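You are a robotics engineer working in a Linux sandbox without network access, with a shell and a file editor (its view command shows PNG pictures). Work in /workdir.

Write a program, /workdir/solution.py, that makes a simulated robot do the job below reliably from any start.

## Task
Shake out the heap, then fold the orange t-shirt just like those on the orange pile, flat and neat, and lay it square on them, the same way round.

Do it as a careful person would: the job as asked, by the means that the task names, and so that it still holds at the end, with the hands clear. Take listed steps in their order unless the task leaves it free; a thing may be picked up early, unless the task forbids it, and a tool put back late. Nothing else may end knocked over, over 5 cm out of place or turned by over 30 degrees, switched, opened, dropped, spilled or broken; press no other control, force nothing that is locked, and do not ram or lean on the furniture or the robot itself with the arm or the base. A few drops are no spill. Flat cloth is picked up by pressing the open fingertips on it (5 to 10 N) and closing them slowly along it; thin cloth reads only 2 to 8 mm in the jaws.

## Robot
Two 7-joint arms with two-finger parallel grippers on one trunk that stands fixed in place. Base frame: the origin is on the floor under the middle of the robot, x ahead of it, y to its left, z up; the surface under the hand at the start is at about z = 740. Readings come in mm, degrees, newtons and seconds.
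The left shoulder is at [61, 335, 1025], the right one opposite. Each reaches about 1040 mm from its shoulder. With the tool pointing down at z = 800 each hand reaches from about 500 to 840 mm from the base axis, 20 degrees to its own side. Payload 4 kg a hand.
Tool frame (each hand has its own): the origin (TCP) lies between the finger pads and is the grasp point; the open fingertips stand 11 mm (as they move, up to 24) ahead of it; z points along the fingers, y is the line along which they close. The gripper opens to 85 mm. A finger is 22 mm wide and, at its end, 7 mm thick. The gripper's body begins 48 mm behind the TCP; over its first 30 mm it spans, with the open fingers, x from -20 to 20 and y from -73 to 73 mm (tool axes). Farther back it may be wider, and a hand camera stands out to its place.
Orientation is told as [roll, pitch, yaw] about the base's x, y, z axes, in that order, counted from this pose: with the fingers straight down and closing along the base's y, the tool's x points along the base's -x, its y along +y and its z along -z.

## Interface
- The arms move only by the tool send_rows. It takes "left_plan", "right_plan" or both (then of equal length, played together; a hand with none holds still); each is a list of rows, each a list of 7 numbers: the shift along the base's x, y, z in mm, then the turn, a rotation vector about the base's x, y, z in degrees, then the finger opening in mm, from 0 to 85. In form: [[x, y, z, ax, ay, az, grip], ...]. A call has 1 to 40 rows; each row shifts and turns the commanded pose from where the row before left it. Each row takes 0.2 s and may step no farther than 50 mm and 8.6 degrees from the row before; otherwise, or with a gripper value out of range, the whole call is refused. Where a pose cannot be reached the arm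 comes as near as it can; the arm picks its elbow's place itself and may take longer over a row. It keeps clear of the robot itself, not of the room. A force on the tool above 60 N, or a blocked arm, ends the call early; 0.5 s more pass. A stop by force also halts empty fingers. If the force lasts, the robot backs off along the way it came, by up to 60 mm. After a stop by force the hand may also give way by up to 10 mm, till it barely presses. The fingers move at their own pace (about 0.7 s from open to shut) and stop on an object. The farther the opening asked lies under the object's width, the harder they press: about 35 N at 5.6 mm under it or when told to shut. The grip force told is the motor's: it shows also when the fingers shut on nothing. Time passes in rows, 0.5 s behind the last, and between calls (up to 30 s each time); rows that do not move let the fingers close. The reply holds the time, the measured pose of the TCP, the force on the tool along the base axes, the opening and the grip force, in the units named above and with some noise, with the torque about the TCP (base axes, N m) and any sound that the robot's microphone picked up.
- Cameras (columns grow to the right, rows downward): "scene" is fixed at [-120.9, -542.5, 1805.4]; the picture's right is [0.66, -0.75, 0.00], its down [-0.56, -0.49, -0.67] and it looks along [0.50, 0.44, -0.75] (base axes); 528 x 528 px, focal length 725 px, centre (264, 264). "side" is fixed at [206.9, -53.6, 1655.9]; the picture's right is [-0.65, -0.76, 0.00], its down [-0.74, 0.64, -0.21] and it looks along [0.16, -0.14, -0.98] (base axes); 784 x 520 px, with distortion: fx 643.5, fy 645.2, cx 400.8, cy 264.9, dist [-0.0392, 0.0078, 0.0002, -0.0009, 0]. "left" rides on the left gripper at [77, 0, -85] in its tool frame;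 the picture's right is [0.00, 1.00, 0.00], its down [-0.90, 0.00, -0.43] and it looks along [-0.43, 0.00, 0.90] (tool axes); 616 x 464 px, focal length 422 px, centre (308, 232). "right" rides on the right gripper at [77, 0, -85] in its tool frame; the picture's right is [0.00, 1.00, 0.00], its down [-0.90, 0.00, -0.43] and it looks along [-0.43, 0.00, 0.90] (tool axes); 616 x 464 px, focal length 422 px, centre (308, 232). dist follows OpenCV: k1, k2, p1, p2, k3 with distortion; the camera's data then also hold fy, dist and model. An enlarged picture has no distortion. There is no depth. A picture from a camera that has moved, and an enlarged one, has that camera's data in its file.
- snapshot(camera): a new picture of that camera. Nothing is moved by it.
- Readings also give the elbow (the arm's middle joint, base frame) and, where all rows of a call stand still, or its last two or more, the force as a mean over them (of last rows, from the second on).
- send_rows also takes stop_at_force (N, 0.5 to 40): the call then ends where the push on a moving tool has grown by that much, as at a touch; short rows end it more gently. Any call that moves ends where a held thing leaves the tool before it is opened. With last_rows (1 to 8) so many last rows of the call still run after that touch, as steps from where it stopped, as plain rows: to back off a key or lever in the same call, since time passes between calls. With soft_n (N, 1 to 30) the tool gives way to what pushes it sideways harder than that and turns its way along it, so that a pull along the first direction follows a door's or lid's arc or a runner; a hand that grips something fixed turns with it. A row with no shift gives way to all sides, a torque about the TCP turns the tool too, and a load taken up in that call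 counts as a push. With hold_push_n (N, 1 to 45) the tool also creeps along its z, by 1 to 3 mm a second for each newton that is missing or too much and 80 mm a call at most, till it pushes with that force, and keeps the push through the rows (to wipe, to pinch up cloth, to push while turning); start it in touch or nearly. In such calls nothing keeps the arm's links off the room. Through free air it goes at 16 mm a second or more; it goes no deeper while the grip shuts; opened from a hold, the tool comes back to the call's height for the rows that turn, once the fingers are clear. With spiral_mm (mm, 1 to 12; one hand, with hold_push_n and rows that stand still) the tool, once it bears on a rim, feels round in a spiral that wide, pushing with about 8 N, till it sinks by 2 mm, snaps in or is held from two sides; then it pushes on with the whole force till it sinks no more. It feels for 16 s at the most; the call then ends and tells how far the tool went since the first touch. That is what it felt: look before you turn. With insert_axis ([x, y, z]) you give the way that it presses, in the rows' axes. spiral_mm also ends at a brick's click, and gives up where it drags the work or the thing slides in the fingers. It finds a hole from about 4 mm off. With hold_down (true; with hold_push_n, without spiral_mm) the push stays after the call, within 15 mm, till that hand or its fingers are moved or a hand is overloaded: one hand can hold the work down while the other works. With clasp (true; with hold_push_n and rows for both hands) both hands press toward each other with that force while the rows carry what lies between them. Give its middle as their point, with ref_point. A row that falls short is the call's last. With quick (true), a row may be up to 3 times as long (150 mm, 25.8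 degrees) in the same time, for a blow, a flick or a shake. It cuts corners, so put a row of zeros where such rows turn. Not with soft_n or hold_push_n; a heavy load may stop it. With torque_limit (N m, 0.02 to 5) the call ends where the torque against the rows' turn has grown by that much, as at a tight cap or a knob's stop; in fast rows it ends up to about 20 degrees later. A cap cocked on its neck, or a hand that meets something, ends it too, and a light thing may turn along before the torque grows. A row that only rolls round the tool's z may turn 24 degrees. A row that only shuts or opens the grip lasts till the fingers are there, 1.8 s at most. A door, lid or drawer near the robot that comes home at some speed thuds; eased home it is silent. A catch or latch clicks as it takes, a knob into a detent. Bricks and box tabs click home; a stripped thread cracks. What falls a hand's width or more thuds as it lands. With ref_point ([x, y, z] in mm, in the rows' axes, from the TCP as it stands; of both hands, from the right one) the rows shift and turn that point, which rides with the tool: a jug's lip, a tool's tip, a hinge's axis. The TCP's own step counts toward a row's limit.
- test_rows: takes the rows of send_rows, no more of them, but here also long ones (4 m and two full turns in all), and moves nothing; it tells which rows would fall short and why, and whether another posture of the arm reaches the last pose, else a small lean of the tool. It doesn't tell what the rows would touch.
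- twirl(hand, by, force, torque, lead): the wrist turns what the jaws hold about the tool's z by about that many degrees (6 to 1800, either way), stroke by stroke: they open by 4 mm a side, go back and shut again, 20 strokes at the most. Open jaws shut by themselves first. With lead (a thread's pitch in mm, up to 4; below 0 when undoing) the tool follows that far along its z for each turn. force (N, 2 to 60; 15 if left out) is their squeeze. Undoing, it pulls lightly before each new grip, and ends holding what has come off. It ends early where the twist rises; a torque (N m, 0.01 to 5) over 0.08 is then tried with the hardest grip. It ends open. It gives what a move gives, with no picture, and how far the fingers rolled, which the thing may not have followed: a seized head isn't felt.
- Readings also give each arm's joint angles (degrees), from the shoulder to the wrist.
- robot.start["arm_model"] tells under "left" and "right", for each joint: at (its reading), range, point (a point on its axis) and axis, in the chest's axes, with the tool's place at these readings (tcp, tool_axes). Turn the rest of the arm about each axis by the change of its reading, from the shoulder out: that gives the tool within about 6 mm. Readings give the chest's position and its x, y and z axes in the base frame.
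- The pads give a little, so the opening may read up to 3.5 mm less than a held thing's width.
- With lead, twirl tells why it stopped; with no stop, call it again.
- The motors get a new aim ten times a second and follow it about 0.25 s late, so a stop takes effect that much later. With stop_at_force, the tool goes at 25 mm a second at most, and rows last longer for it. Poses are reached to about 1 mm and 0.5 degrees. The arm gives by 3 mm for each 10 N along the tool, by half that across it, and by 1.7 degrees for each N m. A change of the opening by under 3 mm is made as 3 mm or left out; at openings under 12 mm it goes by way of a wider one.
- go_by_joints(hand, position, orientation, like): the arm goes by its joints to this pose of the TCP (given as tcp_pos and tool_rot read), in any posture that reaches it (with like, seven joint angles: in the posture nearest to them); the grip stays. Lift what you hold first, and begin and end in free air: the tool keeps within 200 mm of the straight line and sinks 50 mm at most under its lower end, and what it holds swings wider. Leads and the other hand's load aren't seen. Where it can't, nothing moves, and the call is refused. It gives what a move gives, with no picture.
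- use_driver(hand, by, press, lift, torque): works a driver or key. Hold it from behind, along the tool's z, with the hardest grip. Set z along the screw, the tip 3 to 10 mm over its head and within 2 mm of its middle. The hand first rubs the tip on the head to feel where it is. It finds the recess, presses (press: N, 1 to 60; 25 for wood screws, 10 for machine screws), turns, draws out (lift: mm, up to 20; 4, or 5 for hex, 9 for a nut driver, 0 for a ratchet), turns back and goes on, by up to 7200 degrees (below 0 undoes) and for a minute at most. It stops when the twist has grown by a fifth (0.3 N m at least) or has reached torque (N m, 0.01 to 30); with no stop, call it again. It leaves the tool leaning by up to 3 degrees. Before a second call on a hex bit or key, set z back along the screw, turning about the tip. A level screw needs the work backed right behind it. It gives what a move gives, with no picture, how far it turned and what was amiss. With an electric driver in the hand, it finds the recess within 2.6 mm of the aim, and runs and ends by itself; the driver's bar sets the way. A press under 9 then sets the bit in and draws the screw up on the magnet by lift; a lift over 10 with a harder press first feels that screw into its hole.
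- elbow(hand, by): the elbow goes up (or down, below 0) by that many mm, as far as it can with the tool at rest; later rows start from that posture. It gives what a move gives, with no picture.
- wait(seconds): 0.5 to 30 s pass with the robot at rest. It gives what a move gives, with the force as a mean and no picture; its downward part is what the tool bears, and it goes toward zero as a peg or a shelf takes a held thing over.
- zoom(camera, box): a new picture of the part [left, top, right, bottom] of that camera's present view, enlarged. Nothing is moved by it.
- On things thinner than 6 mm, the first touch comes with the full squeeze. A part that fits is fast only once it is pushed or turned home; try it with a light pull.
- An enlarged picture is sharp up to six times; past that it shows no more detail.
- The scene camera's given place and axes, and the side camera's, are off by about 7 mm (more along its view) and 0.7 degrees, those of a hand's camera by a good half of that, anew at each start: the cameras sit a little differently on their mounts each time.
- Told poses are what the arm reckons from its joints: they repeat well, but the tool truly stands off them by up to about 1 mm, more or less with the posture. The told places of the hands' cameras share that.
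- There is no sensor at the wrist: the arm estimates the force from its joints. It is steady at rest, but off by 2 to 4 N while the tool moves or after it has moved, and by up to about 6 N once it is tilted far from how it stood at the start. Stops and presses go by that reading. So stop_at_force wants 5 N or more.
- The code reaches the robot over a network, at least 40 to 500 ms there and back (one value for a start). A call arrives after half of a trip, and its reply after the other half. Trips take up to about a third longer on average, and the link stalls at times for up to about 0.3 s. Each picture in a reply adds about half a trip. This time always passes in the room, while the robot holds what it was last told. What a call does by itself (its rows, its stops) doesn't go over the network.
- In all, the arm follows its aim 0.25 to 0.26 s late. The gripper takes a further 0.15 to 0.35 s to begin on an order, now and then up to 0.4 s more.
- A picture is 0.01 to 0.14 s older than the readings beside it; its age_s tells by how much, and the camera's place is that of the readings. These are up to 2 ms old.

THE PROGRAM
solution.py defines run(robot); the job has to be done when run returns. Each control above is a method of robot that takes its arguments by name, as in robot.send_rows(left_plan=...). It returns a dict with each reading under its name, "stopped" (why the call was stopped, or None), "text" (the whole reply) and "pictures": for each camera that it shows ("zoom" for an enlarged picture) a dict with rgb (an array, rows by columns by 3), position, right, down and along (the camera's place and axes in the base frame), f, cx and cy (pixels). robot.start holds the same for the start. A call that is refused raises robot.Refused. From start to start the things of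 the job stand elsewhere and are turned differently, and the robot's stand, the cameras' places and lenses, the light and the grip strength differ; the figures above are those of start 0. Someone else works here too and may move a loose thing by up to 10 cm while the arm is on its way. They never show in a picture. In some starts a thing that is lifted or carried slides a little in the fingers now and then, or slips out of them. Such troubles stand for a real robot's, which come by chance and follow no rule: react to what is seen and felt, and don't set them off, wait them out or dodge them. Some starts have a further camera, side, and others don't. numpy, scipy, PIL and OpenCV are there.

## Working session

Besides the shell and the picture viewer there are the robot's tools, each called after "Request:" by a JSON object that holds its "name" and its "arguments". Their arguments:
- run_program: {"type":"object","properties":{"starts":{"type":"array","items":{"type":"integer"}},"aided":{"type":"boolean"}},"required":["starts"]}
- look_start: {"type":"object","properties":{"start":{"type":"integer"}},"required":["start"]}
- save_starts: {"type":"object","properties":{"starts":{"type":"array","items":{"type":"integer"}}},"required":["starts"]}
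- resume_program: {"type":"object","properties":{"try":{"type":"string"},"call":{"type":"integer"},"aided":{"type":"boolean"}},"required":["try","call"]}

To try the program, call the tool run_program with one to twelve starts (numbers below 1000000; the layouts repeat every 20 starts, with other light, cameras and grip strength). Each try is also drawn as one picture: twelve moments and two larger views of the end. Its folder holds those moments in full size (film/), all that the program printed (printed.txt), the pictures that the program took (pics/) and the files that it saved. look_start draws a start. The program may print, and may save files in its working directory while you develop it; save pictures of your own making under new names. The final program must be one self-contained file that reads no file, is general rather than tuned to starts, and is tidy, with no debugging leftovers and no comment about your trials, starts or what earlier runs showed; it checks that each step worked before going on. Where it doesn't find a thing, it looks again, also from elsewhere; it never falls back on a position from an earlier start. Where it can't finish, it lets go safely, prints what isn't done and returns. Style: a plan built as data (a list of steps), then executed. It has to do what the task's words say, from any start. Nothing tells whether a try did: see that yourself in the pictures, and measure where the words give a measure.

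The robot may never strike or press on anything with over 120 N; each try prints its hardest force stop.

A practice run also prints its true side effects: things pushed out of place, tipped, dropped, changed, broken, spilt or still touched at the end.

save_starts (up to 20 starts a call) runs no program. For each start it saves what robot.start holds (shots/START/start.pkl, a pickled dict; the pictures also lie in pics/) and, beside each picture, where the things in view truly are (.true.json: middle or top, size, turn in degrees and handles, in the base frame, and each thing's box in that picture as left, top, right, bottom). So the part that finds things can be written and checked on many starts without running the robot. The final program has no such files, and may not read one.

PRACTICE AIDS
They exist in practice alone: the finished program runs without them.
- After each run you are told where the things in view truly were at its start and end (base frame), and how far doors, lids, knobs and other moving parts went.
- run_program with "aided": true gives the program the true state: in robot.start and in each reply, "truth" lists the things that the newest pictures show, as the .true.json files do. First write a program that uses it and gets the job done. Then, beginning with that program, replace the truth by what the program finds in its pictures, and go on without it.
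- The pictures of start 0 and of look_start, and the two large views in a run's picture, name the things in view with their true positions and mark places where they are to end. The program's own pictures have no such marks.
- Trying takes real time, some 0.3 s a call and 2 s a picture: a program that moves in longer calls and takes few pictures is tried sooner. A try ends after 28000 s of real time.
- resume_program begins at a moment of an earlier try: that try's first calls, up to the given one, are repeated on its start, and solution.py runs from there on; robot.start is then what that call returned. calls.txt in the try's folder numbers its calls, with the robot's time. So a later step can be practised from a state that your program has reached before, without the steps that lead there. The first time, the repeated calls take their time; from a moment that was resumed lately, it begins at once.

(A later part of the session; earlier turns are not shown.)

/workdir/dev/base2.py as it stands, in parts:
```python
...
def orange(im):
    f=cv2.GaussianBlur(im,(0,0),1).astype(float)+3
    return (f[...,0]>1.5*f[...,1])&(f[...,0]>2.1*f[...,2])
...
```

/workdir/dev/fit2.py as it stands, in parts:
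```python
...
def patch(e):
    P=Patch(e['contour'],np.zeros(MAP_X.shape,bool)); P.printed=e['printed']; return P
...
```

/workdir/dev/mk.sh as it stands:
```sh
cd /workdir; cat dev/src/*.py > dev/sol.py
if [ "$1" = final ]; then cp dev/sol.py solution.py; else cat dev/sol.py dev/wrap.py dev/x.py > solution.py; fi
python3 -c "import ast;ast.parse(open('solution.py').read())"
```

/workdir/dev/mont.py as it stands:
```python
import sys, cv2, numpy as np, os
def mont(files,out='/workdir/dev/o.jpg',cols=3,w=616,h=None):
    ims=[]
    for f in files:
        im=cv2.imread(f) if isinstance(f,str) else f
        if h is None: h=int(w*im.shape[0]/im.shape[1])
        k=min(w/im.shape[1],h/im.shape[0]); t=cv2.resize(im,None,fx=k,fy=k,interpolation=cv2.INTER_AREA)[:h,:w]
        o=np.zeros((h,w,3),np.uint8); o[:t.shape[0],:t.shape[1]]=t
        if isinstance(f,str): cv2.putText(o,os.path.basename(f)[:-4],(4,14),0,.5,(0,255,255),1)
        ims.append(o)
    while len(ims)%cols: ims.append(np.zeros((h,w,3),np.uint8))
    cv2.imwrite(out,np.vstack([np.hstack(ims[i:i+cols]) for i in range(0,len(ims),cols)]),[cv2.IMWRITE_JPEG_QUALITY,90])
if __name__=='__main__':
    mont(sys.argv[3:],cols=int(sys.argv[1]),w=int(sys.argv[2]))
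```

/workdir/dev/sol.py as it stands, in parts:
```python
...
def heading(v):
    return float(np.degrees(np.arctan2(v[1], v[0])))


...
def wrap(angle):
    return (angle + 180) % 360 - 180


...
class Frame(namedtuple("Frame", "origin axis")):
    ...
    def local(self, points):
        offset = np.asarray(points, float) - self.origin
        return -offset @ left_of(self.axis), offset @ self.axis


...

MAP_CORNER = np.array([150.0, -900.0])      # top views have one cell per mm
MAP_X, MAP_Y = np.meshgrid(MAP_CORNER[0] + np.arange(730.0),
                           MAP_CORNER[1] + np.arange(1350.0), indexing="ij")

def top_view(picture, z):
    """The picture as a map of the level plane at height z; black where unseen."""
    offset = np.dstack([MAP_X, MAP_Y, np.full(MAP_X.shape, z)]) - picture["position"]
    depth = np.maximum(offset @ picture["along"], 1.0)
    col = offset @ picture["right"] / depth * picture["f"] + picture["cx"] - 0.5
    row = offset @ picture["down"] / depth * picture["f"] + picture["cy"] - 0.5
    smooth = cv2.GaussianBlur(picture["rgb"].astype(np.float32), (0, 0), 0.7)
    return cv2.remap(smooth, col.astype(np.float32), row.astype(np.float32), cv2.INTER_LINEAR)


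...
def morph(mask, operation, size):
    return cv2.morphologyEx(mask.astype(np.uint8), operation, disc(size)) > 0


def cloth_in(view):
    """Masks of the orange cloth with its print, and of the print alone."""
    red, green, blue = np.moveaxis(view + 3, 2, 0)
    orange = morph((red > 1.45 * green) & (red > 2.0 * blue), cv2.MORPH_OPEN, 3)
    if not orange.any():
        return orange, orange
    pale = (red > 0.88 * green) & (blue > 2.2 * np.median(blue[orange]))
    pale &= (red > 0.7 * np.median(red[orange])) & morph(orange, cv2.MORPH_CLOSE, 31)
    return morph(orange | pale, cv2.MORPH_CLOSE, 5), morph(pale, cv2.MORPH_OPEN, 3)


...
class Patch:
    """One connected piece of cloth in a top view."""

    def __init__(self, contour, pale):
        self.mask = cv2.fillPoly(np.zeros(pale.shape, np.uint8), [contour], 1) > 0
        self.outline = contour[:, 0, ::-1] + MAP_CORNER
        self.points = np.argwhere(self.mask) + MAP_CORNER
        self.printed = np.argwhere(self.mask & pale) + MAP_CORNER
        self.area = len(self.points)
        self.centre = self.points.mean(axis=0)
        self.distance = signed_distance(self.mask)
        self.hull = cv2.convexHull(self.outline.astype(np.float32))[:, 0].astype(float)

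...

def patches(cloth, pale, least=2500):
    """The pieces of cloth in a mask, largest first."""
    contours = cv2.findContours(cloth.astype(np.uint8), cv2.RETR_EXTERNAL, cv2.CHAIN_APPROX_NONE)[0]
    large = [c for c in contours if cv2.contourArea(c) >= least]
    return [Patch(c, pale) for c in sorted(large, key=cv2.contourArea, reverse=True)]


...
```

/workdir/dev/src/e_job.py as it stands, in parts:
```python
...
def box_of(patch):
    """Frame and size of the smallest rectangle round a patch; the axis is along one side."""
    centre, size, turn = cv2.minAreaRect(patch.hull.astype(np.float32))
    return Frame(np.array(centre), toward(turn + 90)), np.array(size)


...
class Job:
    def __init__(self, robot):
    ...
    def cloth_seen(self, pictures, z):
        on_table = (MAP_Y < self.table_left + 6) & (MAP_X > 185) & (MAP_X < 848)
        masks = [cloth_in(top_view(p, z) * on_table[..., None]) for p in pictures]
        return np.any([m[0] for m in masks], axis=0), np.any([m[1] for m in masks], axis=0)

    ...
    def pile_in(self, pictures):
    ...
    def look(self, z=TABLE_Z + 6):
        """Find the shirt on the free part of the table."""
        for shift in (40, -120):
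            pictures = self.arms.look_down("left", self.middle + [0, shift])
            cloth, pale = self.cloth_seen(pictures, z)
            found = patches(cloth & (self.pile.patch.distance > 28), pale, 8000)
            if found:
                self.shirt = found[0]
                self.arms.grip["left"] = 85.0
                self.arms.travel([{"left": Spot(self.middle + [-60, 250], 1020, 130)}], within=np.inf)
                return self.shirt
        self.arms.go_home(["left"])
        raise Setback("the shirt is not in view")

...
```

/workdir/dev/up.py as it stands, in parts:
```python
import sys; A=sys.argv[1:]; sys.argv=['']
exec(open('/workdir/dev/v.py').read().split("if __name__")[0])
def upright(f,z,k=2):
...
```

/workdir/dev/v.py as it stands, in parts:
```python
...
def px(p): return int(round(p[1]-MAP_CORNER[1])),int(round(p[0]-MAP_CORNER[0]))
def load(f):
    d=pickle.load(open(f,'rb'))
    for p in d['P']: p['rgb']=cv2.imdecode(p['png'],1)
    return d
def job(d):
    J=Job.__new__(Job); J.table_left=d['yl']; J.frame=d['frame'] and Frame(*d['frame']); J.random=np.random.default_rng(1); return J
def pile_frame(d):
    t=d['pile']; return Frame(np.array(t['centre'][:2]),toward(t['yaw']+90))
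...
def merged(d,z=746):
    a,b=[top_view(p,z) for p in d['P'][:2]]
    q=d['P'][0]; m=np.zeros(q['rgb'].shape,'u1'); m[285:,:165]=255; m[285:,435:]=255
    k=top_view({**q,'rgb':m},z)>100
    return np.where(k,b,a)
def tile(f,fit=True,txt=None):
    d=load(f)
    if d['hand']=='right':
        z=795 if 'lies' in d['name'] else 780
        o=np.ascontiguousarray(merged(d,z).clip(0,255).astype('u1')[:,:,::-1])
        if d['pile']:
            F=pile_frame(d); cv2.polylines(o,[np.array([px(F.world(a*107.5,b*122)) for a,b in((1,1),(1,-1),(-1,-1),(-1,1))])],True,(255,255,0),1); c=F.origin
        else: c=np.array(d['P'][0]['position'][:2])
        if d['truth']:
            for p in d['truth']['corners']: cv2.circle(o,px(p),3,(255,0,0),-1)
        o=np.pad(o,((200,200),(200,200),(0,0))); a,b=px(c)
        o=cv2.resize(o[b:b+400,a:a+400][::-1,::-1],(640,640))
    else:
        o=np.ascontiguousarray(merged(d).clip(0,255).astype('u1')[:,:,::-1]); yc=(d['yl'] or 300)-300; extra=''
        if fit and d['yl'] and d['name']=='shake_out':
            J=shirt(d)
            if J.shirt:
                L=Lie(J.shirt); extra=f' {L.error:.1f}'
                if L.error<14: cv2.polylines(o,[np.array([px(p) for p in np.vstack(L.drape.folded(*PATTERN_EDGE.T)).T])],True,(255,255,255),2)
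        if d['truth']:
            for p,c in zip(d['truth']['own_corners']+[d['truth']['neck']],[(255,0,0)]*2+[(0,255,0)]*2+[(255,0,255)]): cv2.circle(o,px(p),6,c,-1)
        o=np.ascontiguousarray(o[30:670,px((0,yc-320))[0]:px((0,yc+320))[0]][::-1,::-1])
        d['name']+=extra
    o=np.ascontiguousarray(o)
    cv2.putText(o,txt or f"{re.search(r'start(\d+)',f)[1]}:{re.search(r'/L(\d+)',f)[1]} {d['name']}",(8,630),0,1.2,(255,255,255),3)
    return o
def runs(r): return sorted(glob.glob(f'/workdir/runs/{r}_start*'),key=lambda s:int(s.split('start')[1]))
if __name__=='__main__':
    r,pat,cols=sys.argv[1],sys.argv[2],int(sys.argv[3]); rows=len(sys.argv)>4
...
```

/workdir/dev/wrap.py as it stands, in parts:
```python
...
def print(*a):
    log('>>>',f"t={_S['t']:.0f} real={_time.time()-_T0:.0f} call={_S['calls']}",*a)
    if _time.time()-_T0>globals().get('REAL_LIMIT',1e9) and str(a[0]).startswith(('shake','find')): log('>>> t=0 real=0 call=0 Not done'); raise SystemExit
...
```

View /workdir/dev/o.jpg

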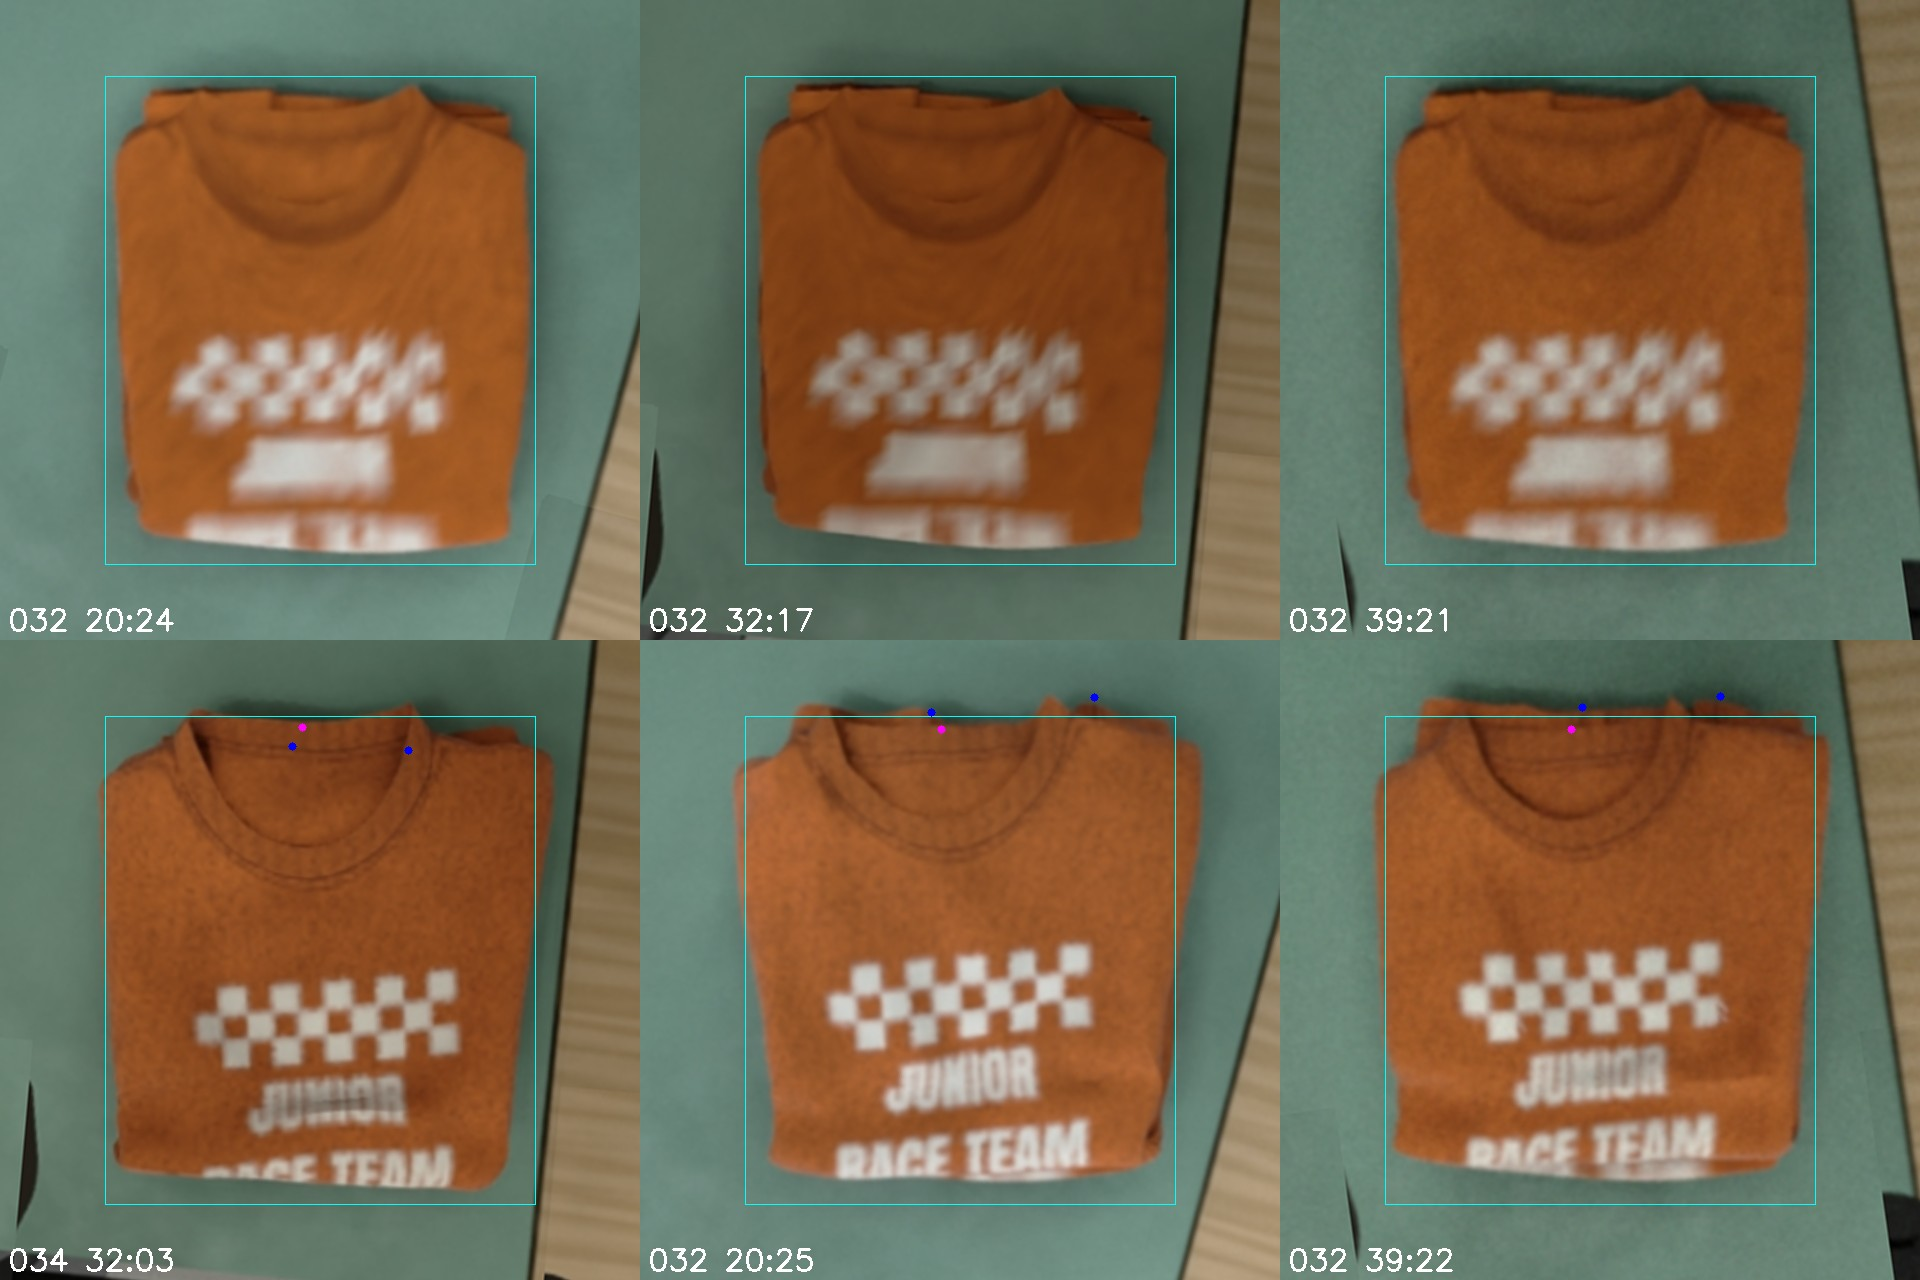

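```bash
cd /workdir; python3 - <<'E'
import sys; sys.argv=['']
exec(open('/workdir/dev/v.py').read().split("if __name__")[0])
T=[]
for f in sorted(glob.glob('runs/032_start33/L*')):
    d=load(f)
    if d['hand']!='right': continue
    J=job(d); c,p=J.cloth_seen(d['P'],772); o=np.ascontiguousarray(merged(d,772).clip(0,255).astype('u1')[:,:,::-1])
    for m,col in((c,(0,255,0)),(p,(255,0,0))): cv2.drawContours(o,cv2.findContours(m.astype('u1'),cv2.RETR_LIST,cv2.CHAIN_APPROX_NONE)[0],-1,col,1)
    P=patches(c,p); print(f[-22:],d['P'][0]['position'],[(box_of(q)[1],round(q.area/box_of(q)[1].prod(),2),len(q.printed)) for q in P],np.median(merged(d,772)[c&~p],axis=0) if c.any() else '')
    a,b=px(pile_frame(d).origin); o=np.pad(o,((200,200),(200,200),(0,0))); o=cv2.resize(o[b:b+400,a:a+400][::-1,::-1],(480,480)); cv2.putText(o,f.split('/')[-1],(5,20),0,.7,(255,255,255),2); T.append(o)
mont(T[:12],cols=4,w=480)
E
```

```text
rt33/L02_find_pile.pkl [ 449.3 -451.5 1209.8] [(array([227.1, 206.4]), np.float64(0.74), 875)] [104.7  62.9  25.7]
rt33/L03_find_pile.pkl [ 561.2 -352.9 1209.1] [(array([229.5, 210.9]), np.float64(0.72), 540), (array([109.4, 175.4]), np.float64(0.79), 1171)] [105.   63.7  27.1]
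rt33/L04_find_pile.pkl [ 381.2 -531.8 1208.7] [(array([227.5, 205.3]), np.float64(0.89), 921)] [108.6  66.1  28.1]
rt33/L05_find_pile.pkl [ 446.  -453.7 1209.3] [(array([227.1, 206.3]), np.float64(0.9), 871)] [107.8  64.9  26.8]
rt33/L06_calibrate.pkl [ 447.1 -450.9 1209.8] [(array([227.2, 205.8]), np.float64(0.9), 943)] [111.7  67.7  28.6]
rt33/L07_calibrate.pkl [ 446.9 -450.6 1210.1] [(array([227.1, 206.5]), np.float64(0.9), 939)] [107.5  64.6  26.6]
rt33/L19_find_pile.pkl [ 439.  -459.4 1208.8] [(array([227.1, 206. ]), np.float64(0.74), 972)] [108.4  65.3  26.9]
rt33/L20_find_pile.pkl [ 443.1 -461.9 1209.4] [(array([227.2, 205.9]), np.float64(0.74), 956)] [105.9  63.7  26.1]
rt33/L21_find_pile.pkl [ 554.4 -361.8 1210.3] [(array([229.4, 210.3]), np.float64(0.73), 657)] [100.1  60.3  24.7]
rt33/L22_find_pile.pkl [ 372.7 -540.8 1208.6] [(array([227.5, 205.4]), np.float64(0.89), 862)] [120.1  73.6  32.1]
rt33/L23_find_pile.pkl [ 431.5 -471.5 1209. ] [(array([227.1, 206.4]), np.float64(0.74), 974)] [102.2  61.3  24.9]
3/L24_lies_on_pile.pkl [ 431.1 -471.6 1209.4] [(array([260.1, 250. ]), np.float64(0.82), 4091)] [103.7  64.7  33.8]
_start33/L27_fetch.pkl [ 432.3 -471.1 1209.3] [(array([258.8, 251.5]), np.float64(0.82), 4018)] [114.1  71.6  38. ]
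```

View /workdir/dev/o.jpg

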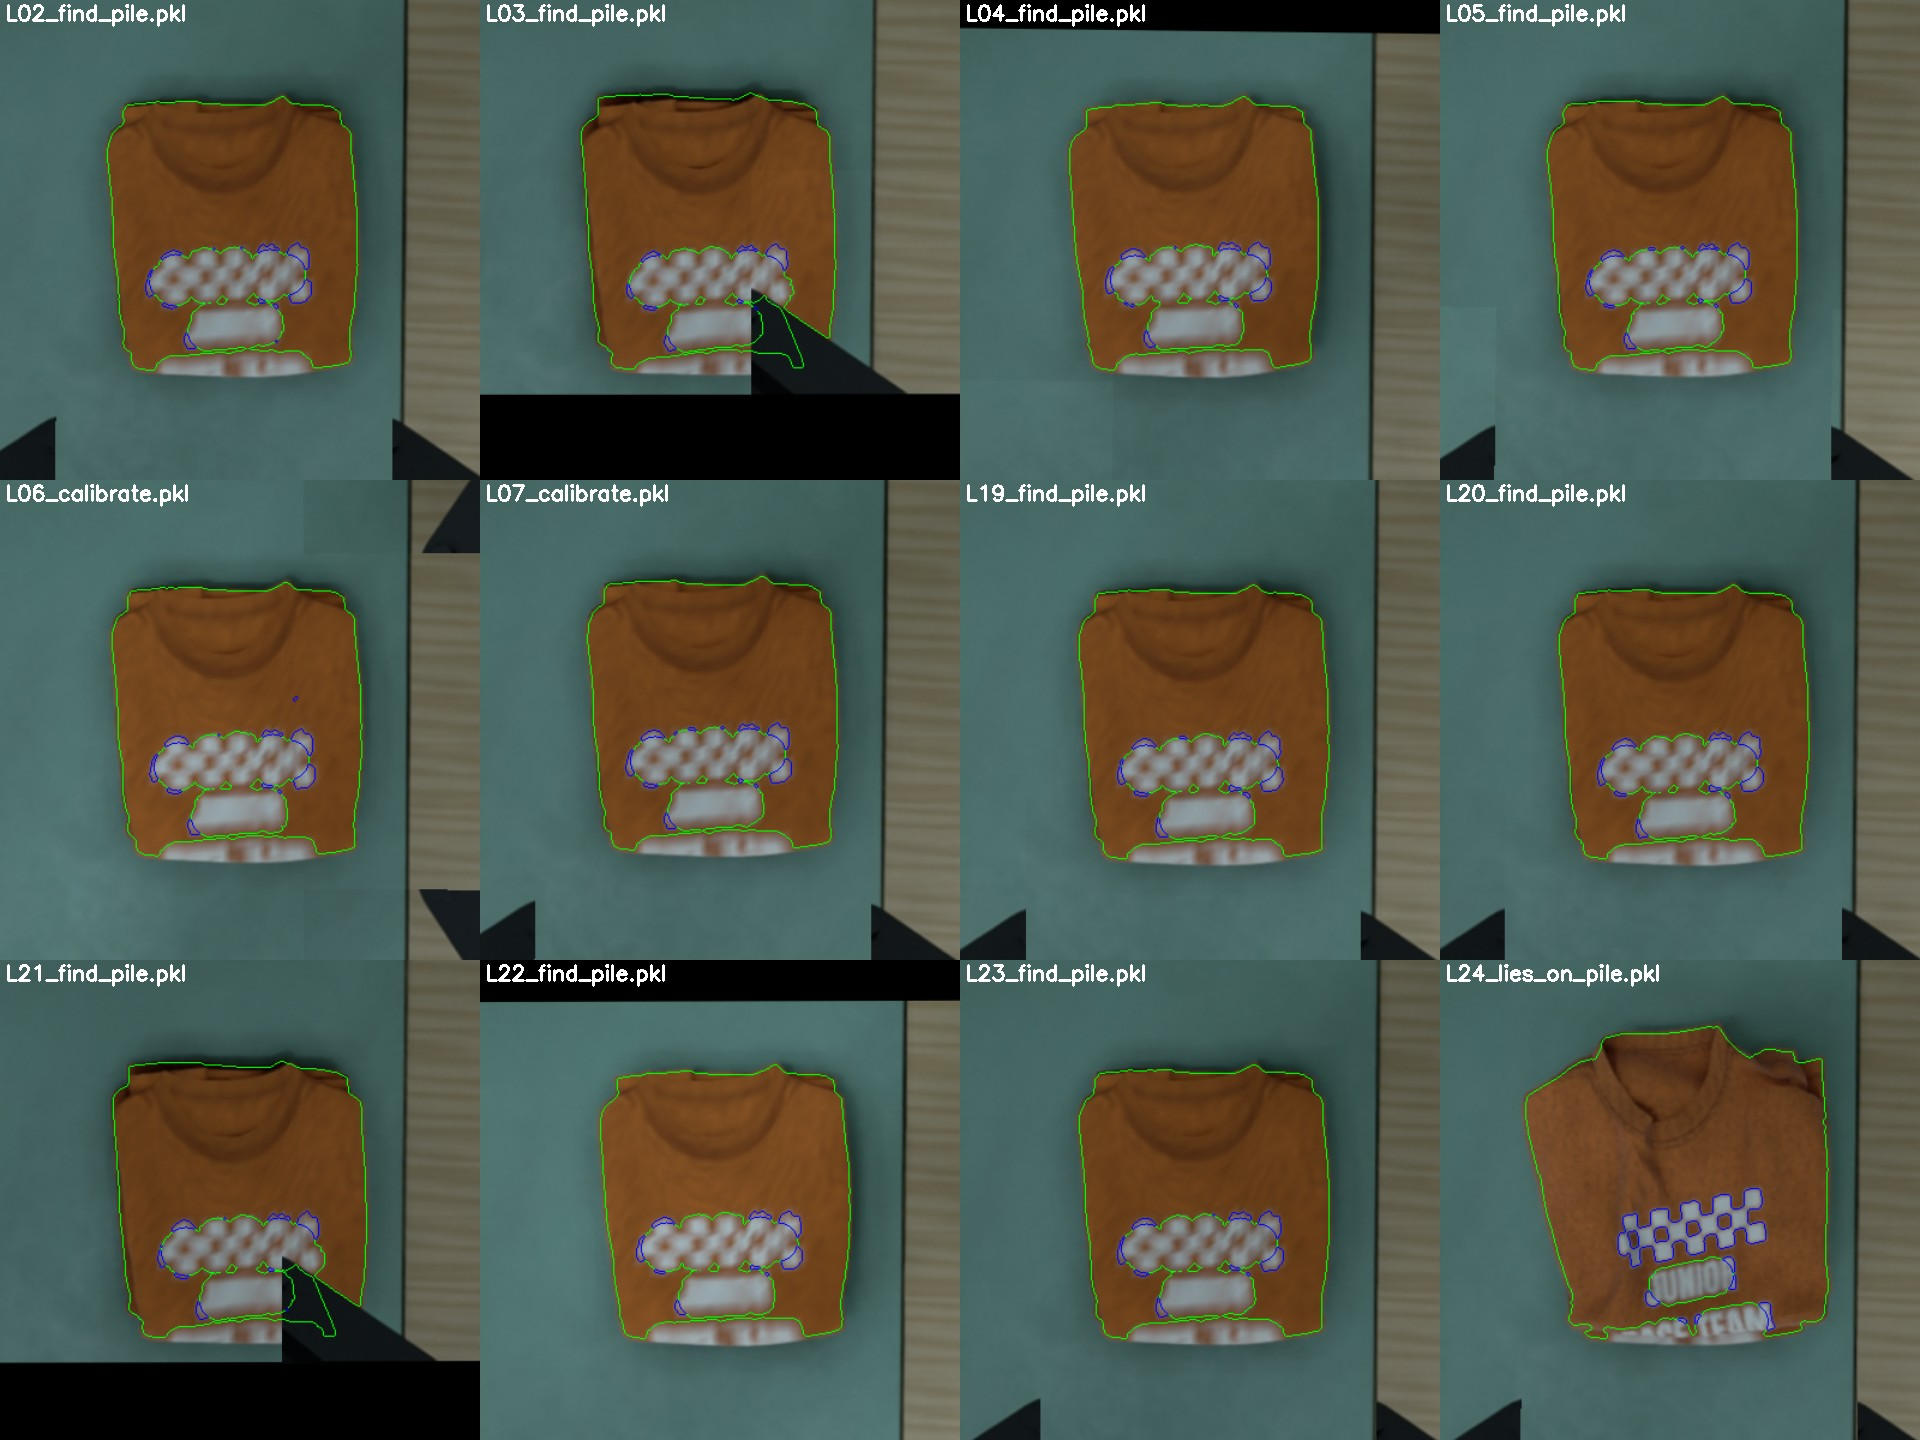

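```bash
cd /workdir; ls runs | sed 's/_start.*//' | uniq -c | tr '\n' ' '; python3 - <<'E'
import sys; sys.argv=['']
exec(open('/workdir/dev/v.py').read().split("if __name__")[0])
seen=set()
for f in sorted(glob.glob('runs/*/L*'),reverse=True):
    s=int(re.search(r'start(\d+)',f)[1])
    if not re.search('find_pile|in_half',f): continue
    k=(s,'half' in f)
    if k in seen: continue
    try: d=load(f)
    except Exception: continue
    if not d.get('yl'): continue
    seen.add(k)
    v=top_view(d['P'][0],772 if 'pile' in f else 755)*((MAP_Y<d['yl'])&(MAP_X>205)&(MAP_X<845))[...,None]+3; r,g,b=np.moveaxis(v,2,0)
    o=morph((r>1.45*g)&(r>2*b),cv2.MORPH_OPEN,3); P=patches(o,o)
    if not P: continue
    H=cv2.fillPoly(np.zeros(o.shape,'u1'),[(P[0].hull-MAP_CORNER)[:,::-1].astype('i4')],1)>0
    ring=morph(H,cv2.MORPH_DILATE,81)&~morph(H,cv2.MORPH_DILATE,15)
    tb=ring&(g>1.05*r); t=np.median(v[tb],axis=0); inner=morph(H,cv2.MORPH_ERODE,25); pr=inner&(b>np.percentile(b[inner],96)); p=np.median(v[pr],axis=0); oc=np.median(v[o&H],axis=0)
    wood=(r>1.08*g)&(r<1.45*g)&(r>60)&~morph(H,cv2.MORPH_DILATE,15)&(MAP_Y<-560); w=np.median(v[wood],axis=0) if wood.sum()>3000 else np.ones(3)
    al=(g>1.05*r)&(g>50)&~morph(H,cv2.MORPH_DILATE,15); al=morph(al,cv2.MORPH_ERODE,9)
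    print(s,d['hand'][0],f"table r/g {t[0]/t[1]:.2f} (max {np.percentile((r/g)[al],99.9):.2f}) b/g {t[2]/t[1]:.2f} G {t[1]:.0f} | print r/g {p[0]/p[1]:.2f} b/g {p[2]/p[1]:.2f} G {p[1]:.0f} | orange r/g {oc[0]/oc[1]:.2f} r/b {oc[0]/oc[2]:.2f} R {oc[0]:.0f} | wood r/g {w[0]/w[1]:.2f} b/g {w[2]/w[1]:.2f}")
E
```

```text
      1 002       4 003      12 004       1 005       1 006       1 007       1 008       1 009       1 010       1 011       1 012       1 013      12 014       1 015      12 016       1 017      12 018       2 019       1 020       1 021       1 022       1 023      12 024       1 025      12 026       1 027       1 028       1 029       1 030       1 031      12 032       1 033       1 034 32 l table r/g 0.82 (max 0.85) b/g 0.90 G 123 | print r/g 1.07 b/g 0.95 G 204 | orange r/g 1.84 r/b 3.74 R 155 | wood r/g 1.00 b/g 1.00
39 r table r/g 0.79 (max 0.82) b/g 0.88 G 118 | print r/g 1.05 b/g 0.94 G 176 | orange r/g 1.87 r/b 4.90 R 142 | wood r/g 1.15 b/g 0.73
39 l table r/g 0.80 (max 0.83) b/g 0.86 G 132 | print r/g 1.05 b/g 0.91 G 216 | orange r/g 1.77 r/b 3.77 R 163 | wood r/g 1.00 b/g 1.00
36 l table r/g 0.79 (max 0.82) b/g 0.91 G 161 | print r/g 1.00 b/g 0.98 G 253 | orange r/g 1.70 r/b 3.21 R 193 | wood r/g 1.00 b/g 1.00
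36 r table r/g 0.84 (max 0.86) b/g 0.86 G 160 | print r/g 1.06 b/g 0.91 G 243 | orange r/g 1.87 r/b 4.77 R 205 | wood r/g 1.20 b/g 0.74
33 r table r/g 0.69 (max 0.86) b/g 0.97 G 98 | print r/g 0.93 b/g 1.02 G 147 | orange r/g 1.64 r/b 3.78 R 105 | wood r/g 1.00 b/g 1.00
33 l table r/g 0.79 (max 0.94) b/g 0.95 G 141 | print r/g 1.03 b/g 1.00 G 223 | orange r/g 1.69 r/b 2.93 R 170 | wood r/g 1.00 b/g 1.00
32 r table r/g 0.80 (max 0.83) b/g 0.86 G 105 | print r/g 1.07 b/g 0.92 G 150 | orange r/g 1.96 r/b 5.41 R 125 | wood r/g 1.17 b/g 0.72
30 r table r/g 0.80 (max 0.82) b/g 0.87 G 123 | print r/g 1.05 b/g 0.92 G 176 | orange r/g 1.90 r/b 5.15 R 145 | wood r/g 1.16 b/g 0.72
30 l table r/g 0.76 (max 0.93) b/g 0.88 G 128 | print r/g 1.01 b/g 0.93 G 208 | orange r/g 1.72 r/b 3.66 R 149 | wood r/g 1.00 b/g 1.00
29 r table r/g 0.89 (max 0.92) b/g 0.83 G 102 | print r/g 1.18 b/g 0.88 G 149 | orange r/g 2.19 r/b 6.49 R 134 | wood r/g 1.29 b/g 0.69
26 r table r/g 0.82 (max 0.85) b/g 0.87 G 125 | print r/g 1.08 b/g 0.92 G 184 | orange r/g 1.91 r/b 5.06 R 150 | wood r/g 1.18 b/g 0.73
26 l table r/g 0.80 (max 0.83) b/g 0.90 G 141 | print r/g 1.03 b/g 0.96 G 227 | orange r/g 1.74 r/b 3.46 R 168 | wood r/g 1.00 b/g 1.00
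25 l table r/g 0.79 (max 0.83) b/g 0.87 G 132 | print r/g 1.03 b/g 0.92 G 218 | orange r/g 1.76 r/b 3.68 R 158 | wood r/g 1.00 b/g 1.00
25 r table r/g 0.80 (max 0.82) b/g 0.88 G 125 | print r/g 1.05 b/g 0.93 G 178 | orange r/g 1.89 r/b 4.98 R 146 | wood r/g 1.15 b/g 0.73
23 r table r/g 0.79 (max 0.83) b/g 0.91 G 118 | print r/g 1.06 b/g 0.97 G 171 | orange r/g 1.99 r/b 4.92 R 137 | wood r/g 1.17 b/g 0.76
23 l table r/g 0.77 (max 0.93) b/g 0.92 G 136 | print r/g 1.01 b/g 0.97 G 218 | orange r/g 1.74 r/b 3.37 R 156 | wood r/g 1.00 b/g 1.00
22 r table r/g 0.79 (max 0.83) b/g 0.91 G 118 | print r/g 1.07 b/g 0.96 G 172 | orange r/g 1.98 r/b 4.92 R 139 | wood r/g 1.17 b/g 0.76
22 l table r/g 0.77 (max 0.81) b/g 0.94 G 113 | print r/g 1.02 b/g 0.99 G 177 | orange r/g 1.76 r/b 3.42 R 135 | wood r/g 1.00 b/g 1.00
21 r table r/g 0.78 (max 0.81) b/g 0.92 G 103 | print r/g 1.04 b/g 0.97 G 150 | orange r/g 1.93 r/b 4.91 R 122 | wood r/g 1.15 b/g 0.76
20 r table r/g 0.78 (max 0.81) b/g 0.91 G 135 | print r/g 1.02 b/g 0.97 G 202 | orange r/g 1.77 r/b 4.19 R 159 | wood r/g 1.13 b/g 0.78
20 l table r/g 0.80 (max 0.82) b/g 0.93 G 165 | print r/g 1.01 b/g 0.99 G 255 | orange r/g 1.71 r/b 3.06 R 203 | wood r/g 1.00 b/g 1.00
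2 r table r/g 0.84 (max 0.88) b/g 0.85 G 136 | print r/g 1.12 b/g 0.90 G 197 | orange r/g 1.98 r/b 5.37 R 164 | wood r/g 1.22 b/g 0.72
2 l table r/g 0.82 (max 0.85) b/g 0.89 G 127 | print r/g 1.05 b/g 0.94 G 202 | orange r/g 1.79 r/b 3.73 R 158 | wood r/g 1.00 b/g 1.00
9 r table r/g 0.79 (max 0.82) b/g 0.90 G 138 | print r/g 1.05 b/g 0.96 G 201 | orange r/g 1.91 r/b 4.73 R 164 | wood r/g 1.15 b/g 0.76
8 r table r/g 0.78 (max 0.82) b/g 0.89 G 123 | print r/g 1.05 b/g 0.95 G 180 | orange r/g 1.93 r/b 4.87 R 148 | wood r/g 1.16 b/g 0.74
7 r table r/g 0.76 (max 0.85) b/g 0.89 G 110 | print r/g 1.03 b/g 0.95 G 170 | orange r/g 1.91 r/b 4.84 R 133 | wood r/g 1.15 b/g 0.74
4 r table r/g 0.89 (max 0.92) b/g 0.81 G 126 | print r/g 1.18 b/g 0.87 G 195 | orange r/g 2.12 r/b 6.13 R 173 | wood r/g 1.30 b/g 0.67
3 r table r/g 0.82 (max 0.85) b/g 0.84 G 95 | print r/g 1.11 b/g 0.89 G 134 | orange r/g 2.11 r/b 6.26 R 115 | wood r/g 1.22 b/g 0.69
18 l table r/g 0.80 (max 0.83) b/g 0.87 G 120 | print r/g 1.06 b/g 0.92 G 191 | orange r/g 1.78 r/b 3.75 R 143 | wood r/g 1.00 b/g 1.00
18 r table r/g 0.80 (max 0.84) b/g 0.87 G 116 | print r/g 1.08 b/g 0.91 G 177 | orange r/g 1.92 r/b 5.23 R 136 | wood r/g 1.17 b/g 0.74
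15 r table r/g 0.79 (max 0.82) b/g 0.87 G 124 | print r/g 1.06 b/g 0.93 G 185 | orange r/g 1.97 r/b 5.12 R 153 | wood r/g 1.17 b/g 0.72
14 r table r/g 0.81 (max 0.84) b/g 0.88 G 123 | print r/g 1.09 b/g 0.93 G 179 | orange r/g 2.00 r/b 5.21 R 151 | wood r/g 1.19 b/g 0.73
11 r table r/g 0.79 (max 0.81) b/g 0.90 G 119 | print r/g 1.05 b/g 0.96 G 180 | orange r/g 1.89 r/b 4.75 R 146 | wood r/g 1.16 b/g 0.75
1 l table r/g 0.75 (max 0.93) b/g 0.93 G 115 | print r/g 1.00 b/g 0.99 G 187 | orange r/g 1.71 r/b 3.29 R 128 | wood r/g 1.00 b/g 1.00
1 r table r/g 0.79 (max 0.82) b/g 0.91 G 135 | print r/g 1.04 b/g 0.95 G 192 | orange r/g 1.85 r/b 4.49 R 159 | wood r/g 1.15 b/g 0.77
0 l table r/g 0.84 (max 0.87) b/g 0.88 G 125 | print r/g 1.10 b/g 0.93 G 197 | orange r/g 1.87 r/b 3.91 R 161 | wood r/g 1.00 b/g 1.00
0 r table r/g 0.82 (max 0.85) b/g 0.85 G 110 | print r/g 1.10 b/g 0.91 G 167 | orange r/g 1.99 r/b 5.42 R 139 | wood r/g 1.20 b/g 0.72
4 l table r/g 0.82 (max 0.86) b/g 0.85 G 124 | print r/g 1.09 b/g 0.90 G 202 | orange r/g 1.85 r/b 4.13 R 157 | wood r/g 1.00 b/g 1.00
15 l table r/g 0.84 (max 0.89) b/g 0.85 G 111 | print r/g 1.13 b/g 0.91 G 159 | orange r/g 1.98 r/b 4.39 R 140 | wood r/g 1.00 b/g 1.00
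```

```bash
cd /workdir; cp dev/sol.py dev/sol_old.py; python3 - <<'E'
p='dev/src/b_vision.py'; s=open(p).read()
s=s.replace('''def top_view(picture, z):''','''def balanced(rgb):
    """The picture without grain and colour cast; the table's mat is the greenest thing in it."""
    smooth = cv2.GaussianBlur(rgb.astype(np.float32), (0, 0), 0.7)
    pixels = cv2.blur(smooth, (5, 5))[::4, ::4].reshape(-1, 3) + 1
    pixels = pixels[pixels[:, 1] >= np.percentile(pixels[:, 1], 30)]
    redness = pixels[:, 0] / pixels[:, 1]
    return smooth * MAT_COLOUR / np.median(pixels[redness <= np.percentile(redness, 40)], axis=0)


def top_view(picture, z):''')
s=s.replace('''    smooth = cv2.GaussianBlur(picture["rgb"].astype(np.float32), (0, 0), 0.7)
    return cv2.remap(smooth, col''','''    return cv2.remap(balanced(picture["rgb"]), col''')
s=s.replace('''MAP_CORNER = np.array''','''MAT_COLOUR = np.array([104, 130, 117], np.float32)
MAP_CORNER = np.array''')
s=s.replace('''def cloth_in(view):''','''def contours_of(mask):
    return cv2.findContours(mask.astype(np.uint8), cv2.RETR_EXTERNAL, cv2.CHAIN_APPROX_NONE)[0]


def cloth_in(view):''')
s=s.replace('''    pale = (red > 0.88 * green) & (blue > 2.2 * np.median(blue[orange]))
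    pale &= (red > 0.7 * np.median(red[orange])) & morph(orange, cv2.MORPH_CLOSE, 31)
''','''    spanned = np.zeros(orange.shape, np.uint8)
    for contour in contours_of(morph(orange, cv2.MORPH_CLOSE, 31)):
        cv2.fillConvexPoly(spanned, cv2.convexHull(contour), 1)
    pale = (spanned > 0) & (red > 0.93 * green) & (red > 0.7 * np.median(red[orange]))
    pale &= blue > 1.4 * np.median(blue[orange])
    printed = pale & (blue > 2.2 * np.median(blue[orange])) & (blue > 0.82 * green)
''')
s=s.replace("morph(pale, cv2.MORPH_OPEN, 3)\n","morph(printed, cv2.MORPH_OPEN, 3)\n")
s=s.replace('''    contours = cv2.findContours(cloth.astype(np.uint8), cv2.RETR_EXTERNAL, cv2.CHAIN_APPROX_NONE)[0]
    large = [c for c in contours if''','''    large = [c for c in contours_of(cloth) if''')
s=s.replace("def __init__(self, contour, pale)","def __init__(self, contour, printed)").replace("np.zeros(pale.shape","np.zeros(printed.shape").replace("self.mask & pale","self.mask & printed").replace("def patches(cloth, pale,","def patches(cloth, printed,").replace("Patch(c, pale)","Patch(c, printed)")
open(p,'w').write(s)
p='dev/src/e_job.py'; s=open(p).read()
s=s.replace("cloth, pale =","cloth, printed =").replace(", pale, ",", printed, ")
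open(p,'w').write(s)
E
bash dev/mk.sh; cat > dev/t3.py <<'E'
import sys; sys.argv=['']
exec(open('/workdir/dev/v.py').read().split("if __name__")[0])
O={}; exec(open('dev/sol_old.py').read(),O)
T=[]
for dd in runs('032'):
    for f in sorted(glob.glob(dd+'/L*')):
        d=load(f)
        if not d['yl']:
            out=[]
            for tv in (O['top_view'],top_view):
                view=tv(d['P'][0],740)[(MAP_X[:,0]>420)&(MAP_X[:,0]<800)]; green=(view[...,1]>1.12*view[...,0]+2).mean(axis=0)>0.35; out.append(MAP_Y[0,green].max() if green.any() else None)
            print(f[-32:],out); continue
        if not re.search('find_pile|in_half|lies|lay_flat|find_shirt',f): continue
        J=job(d); K=O['Job'].__new__(O['Job']); K.table_left=d['yl']; z=772 if d['hand']=='right' else 750
        a=O['patches'](*K.cloth_seen(d['P'],z)); c,p=J.cloth_seen(d['P'],z); b=patches(c,p)
        if not a: continue
        s=f"{f[-30:]} area {a[0].area} {b[0].area} print {len(a[0].printed)} {len(b[0].printed)}"
        if 'find_pile' in f:
            q=J.pile_in(d['P']); F=pile_frame(d)
            s+=f" {np.round(np.array(F.local(q.frame.origin)))} {wrap(heading(q.frame.axis)-heading(F.axis)):.1f} {q.size} {q.patch.area/q.size.prod():.2f}" if q else ' NONE'
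        if 'find_pile' in f or 'half' in f or abs(a[0].area/b[0].area-1)>.015 or abs(len(a[0].printed)-len(b[0].printed))>100: print(s)
E
python3 dev/t3.py
```

```text
s/032_start20/L01_find_table.pkl [np.float64(244.0), np.float64(244.0)]
/032_start20/L02_find_pile.pkl area 42872 44995 print 5904 8029 [ 1. -1.] 0.6 [208.3 230.8] 0.94
032_start20/L08_find_shirt.pkl area 29215 30297 print 1430 1574
s/032_start20/L18_lay_flat.pkl area 140309 143291 print 0 50
s/032_start20/L20_lay_flat.pkl area 169572 172620 print 0 0
2_start20/L23_fold_in_half.pkl area 42279 46313 print 6464 9666
/032_start20/L24_find_pile.pkl area 42868 44971 print 5725 7921 [1. 1.] 0.2 [208.6 230.5] 0.93
2_start20/L25_lies_on_pile.pkl area 50825 54234 print 5727 8807
s/032_start21/L01_find_table.pkl [np.float64(290.0), np.float64(289.0)]
/032_start21/L02_find_pile.pkl area 44448 46341 print 6489 7804 [4. 6.] -1.8 [211.9 234.4] 0.93
/032_start21/L03_find_pile.pkl area 44259 46281 print 6523 7888 [5. 5.] -0.8 [211.3 234.5] 0.93
032_start21/L09_find_shirt.pkl area 28563 29616 print 107 412
s/032_start21/L16_lay_flat.pkl area 153455 155792 print 0 141
s/032_start21/L18_lay_flat.pkl area 160339 162803 print 0 298
032_start21/L21_find_shirt.pkl area 83677 85357 print 0 39
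s/032_start22/L01_find_table.pkl [np.float64(196.0), np.float64(194.0)]
/032_start22/L02_find_pile.pkl area 44323 46120 print 6680 7739 [ 2. -1.] -1.1 [211.  234.7] 0.93
/032_start22/L03_find_pile.pkl area 43745 45527 print 6721 7708 [ 2. -2.] -0.3 [210.3 232. ] 0.93
032_start22/L09_find_shirt.pkl area 28613 30039 print 3057 2197
s/032_start22/L13_lay_flat.pkl area 164808 167437 print 0 356
2_start22/L16_fold_in_half.pkl area 41256 44921 print 6132 8209
/032_start22/L17_find_pile.pkl area 43735 45567 print 6592 7715 [2. 1.] -0.3 [210.  232.2] 0.93
2_start22/L18_lies_on_pile.pkl area 52687 55668 print 7287 9201
032_start22/L20_find_shirt.pkl area 58365 61537 print 4729 8605
032_start22/L22_find_shirt.pkl area 46789 48402 print 3123 3228
s/032_start22/L26_lay_flat.pkl area 160690 163403 print 0 441
032_start22/L29_find_shirt.pkl area 86069 87965 print 0 5
s/032_start23/L01_find_table.pkl [np.float64(196.0), np.float64(194.0)]
/032_start23/L02_find_pile.pkl area 43615 45411 print 6753 7737 [ 2. -2.] -1.2 [209.6 232. ] 0.93
/032_start23/L03_find_pile.pkl area 43376 45245 print 6523 7724 [ 2. -2.] -0.4 [209.  231.4] 0.94
032_start23/L09_find_shirt.pkl area 29200 30451 print 503 471
s/032_start23/L13_lay_flat.pkl area 149247 152403 print 0 420
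s/032_start23/L15_lay_flat.pkl area 160075 163296 print 0 56
2_start23/L18_fold_in_half.pkl area 40577 43979 print 6205 8766
/032_start23/L19_find_pile.pkl area 43431 45289 print 6577 7720 [1. 1.] -0.4 [209.2 231.7] 0.93
2_start23/L20_lies_on_pile.pkl area 49309 51909 print 6893 8404
s/032_start25/L01_find_table.pkl [np.float64(296.0), np.float64(296.0)]
/032_start25/L02_find_pile.pkl area 44518 46290 print 6626 7612 [ 1. -4.] -1.0 [210.6 235.3] 0.93
/032_start25/L03_find_pile.pkl area 43538 45356 print 6422 7682 [ 1. -6.] -0.1 [209.1 231.5] 0.94
032_start25/L09_find_shirt.pkl area 28239 29280 print 2376 1967
2_start25/L17_fold_in_half.pkl area 40072 42295 print 6576 7489
2_start25/L25_fold_in_half.pkl area 39109 42802 print 6592 8553
s/032_start26/L01_find_table.pkl [np.float64(284.0), np.float64(284.0)]
/032_start26/L02_find_pile.pkl area 45137 46965 print 6869 8075 [ 4. -1.] -0.5 [212.6 236.1] 0.94
032_start26/L08_find_shirt.pkl area 28458 29580 print 1625 1942
s/032_start26/L16_lay_flat.pkl area 162666 165237 print 0 68
2_start26/L19_fold_in_half.pkl area 43870 45899 print 6220 6784
/032_start26/L20_find_pile.pkl area 45017 46865 print 6766 8081 [1. 0.] -0.7 [212.8 235.5] 0.94
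2_start26/L21_lies_on_pile.pkl area 56203 58319 print 5735 6757
032_start26/L23_find_shirt.pkl area 57801 59722 print 5657 7033
032_start26/L25_find_shirt.pkl area 49955 51085 print 4957 4928
s/032_start29/L01_find_table.pkl [np.float64(196.0), np.float64(197.0)]
/032_start29/L02_find_pile.pkl area 45854 47014 print 9656 7912 [-3.  8.] 0.5 [212.9 236.5] 0.93
s/032_start29/L12_lay_flat.pkl area 143913 145526 print 0 239
s/032_start29/L19_lay_flat.pkl area 149131 150837 print 0 191
s/032_start30/L01_find_table.pkl [np.float64(298.0), np.float64(297.0)]
/032_start30/L02_find_pile.pkl area 45906 47778 print 6863 7937 [3. 0.] -1.1 [214.8 237.6] 0.94
/032_start30/L03_find_pile.pkl area 45182 47136 print 6780 8014 [ 3. -0.] -0.0 [213.2 236.2] 0.94
032_start30/L09_find_shirt.pkl area 28702 29795 print 322 275
s/032_start30/L13_lay_flat.pkl area 134727 137032 print 0 157
s/032_start30/L16_lay_flat.pkl area 139576 142228 print 0 26
s/032_start30/L18_lay_flat.pkl area 159244 162247 print 0 94
2_start30/L21_fold_in_half.pkl area 45026 47855 print 6304 7494
/032_start30/L22_find_pile.pkl area 45135 47130 print 6778 7983 [1. 0.] 0.1 [213.6 236.2] 0.93
2_start30/L23_lies_on_pile.pkl area 57646 59793 print 6858 7654
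032_start30/L25_find_shirt.pkl area 55936 57482 print 5520 7350
032_start30/L27_find_shirt.pkl area 55138 56741 print 3210 4105
s/032_start32/L01_find_table.pkl [np.float64(286.0), np.float64(286.0)]
/032_start32/L02_find_pile.pkl area 43152 44747 print 6525 7430 [0. 3.] -2.8 [207.8 230. ] 0.94
/032_start32/L03_find_pile.pkl area 42577 44253 print 6411 7430 [2. 1.] -1.2 [206.6 229.5] 0.93
032_start32/L09_find_shirt.pkl area 28722 29390 print 1491 1366
2_start32/L16_fold_in_half.pkl area 41878 44045 print 5739 6952
/032_start32/L17_find_pile.pkl area 42624 44265 print 6430 7411 [0. 3.] -1.7 [207.1 229. ] 0.93
2_start32/L18_lies_on_pile.pkl area 49865 52035 print 6762 7941
032_start32/L20_find_shirt.pkl area 51999 52731 print 4414 6721
032_start32/L22_find_shirt.pkl area 36367 37673 print 3256 3796
s/032_start33/L01_find_table.pkl [np.float64(288.0), np.float64(287.0)]
/032_start33/L02_find_pile.pkl area 34581 44954 print 875 7849 [-4.  3.] -1.3 [208.5 230.5] 0.94
/032_start33/L03_find_pile.pkl area 34990 45284 print 540 7590 [-8.  6.] -3.4 [212.3 231.9] 0.92
/032_start33/L04_find_pile.pkl area 41471 44552 print 921 8170 [-2.  2.] -0.5 [207.8 230.8] 0.93
/032_start33/L05_find_pile.pkl area 42042 44930 print 871 7877 [-4.  3.] -1.3 [208.4 230.3] 0.94
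032_start33/L11_find_shirt.pkl area 28784 30014 print 1416 1578
s/032_start33/L15_lay_flat.pkl area 159492 162117 print 0 0
2_start33/L18_fold_in_half.pkl area 43303 46223 print 5699 7125
/032_start33/L19_find_pile.pkl area 34685 44912 print 972 7811 [ 5. -5.] -1.3 [207.9 230.3] 0.94
/032_start33/L20_find_pile.pkl area 34599 44943 print 956 7810 [ 5. -5.] -1.3 [208.1 230.5] 0.94
/032_start33/L21_find_pile.pkl area 35187 45349 print 657 7588 [ 2. -1.] -2.5 [211.4 233.5] 0.92
/032_start33/L22_find_pile.pkl area 41426 44530 print 862 8069 [ 7. -5.] -0.4 [207.6 230.8] 0.93
/032_start33/L23_find_pile.pkl area 34577 44875 print 974 7882 [ 6. -5.] -1.3 [208.3 230.4] 0.94
2_start33/L24_lies_on_pile.pkl area 53601 57723 print 4091 7955
032_start33/L26_find_shirt.pkl area 53228 54910 print 3686 6810
032_start33/L28_find_shirt.pkl area 62636 64202 print 2405 2484
s/032_start33/L31_lay_flat.pkl area 95153 98404 print 117 808
s/032_start36/L01_find_table.pkl [np.float64(297.0), np.float64(296.0)]
/032_start36/L02_find_pile.pkl area 43492 45321 print 6530 8058 [-1.  1.] 1.5 [208.9 231.5] 0.94
/032_start36/L03_find_pile.pkl area 43750 45371 print 6440 7975 [-1.  2.] 0.6 [209.4 231.8] 0.93
032_start36/L09_find_shirt.pkl area 28430 29643 print 29 405
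s/032_start36/L13_lay_flat.pkl area 140352 143156 print 0 25
032_start36/L17_find_shirt.pkl area 105382 108216 print 0 21
s/032_start36/L21_lay_flat.pkl area 143678 146757 print 0 30
s/032_start36/L23_lay_flat.pkl area 163423 166365 print 0 5
2_start36/L26_fold_in_half.pkl area 39557 43224 print 6385 8790
s/032_start39/L01_find_table.pkl [np.float64(294.0), np.float64(294.0)]
/032_start39/L02_find_pile.pkl area 42413 44395 print 6453 7754 [3. 4.] 0.9 [206.9 229. ] 0.94
/032_start39/L03_find_pile.pkl area 42713 44685 print 6426 7766 [2. 5.] 0.3 [207.8 229.8] 0.94
032_start39/L09_find_shirt.pkl area 28642 29495 print 262 375
s/032_start39/L13_lay_flat.pkl area 143886 146198 print 0 357
s/032_start39/L15_lay_flat.pkl area 145597 147985 print 0 98
2_start39/L20_fold_in_half.pkl area 41877 45138 print 6755 8840
/032_start39/L21_find_pile.pkl area 42635 44629 print 6436 7734 [1. 2.] 0.3 [207.5 229.8] 0.94
2_start39/L22_lies_on_pile.pkl area 51121 54509 print 6842 8964
```

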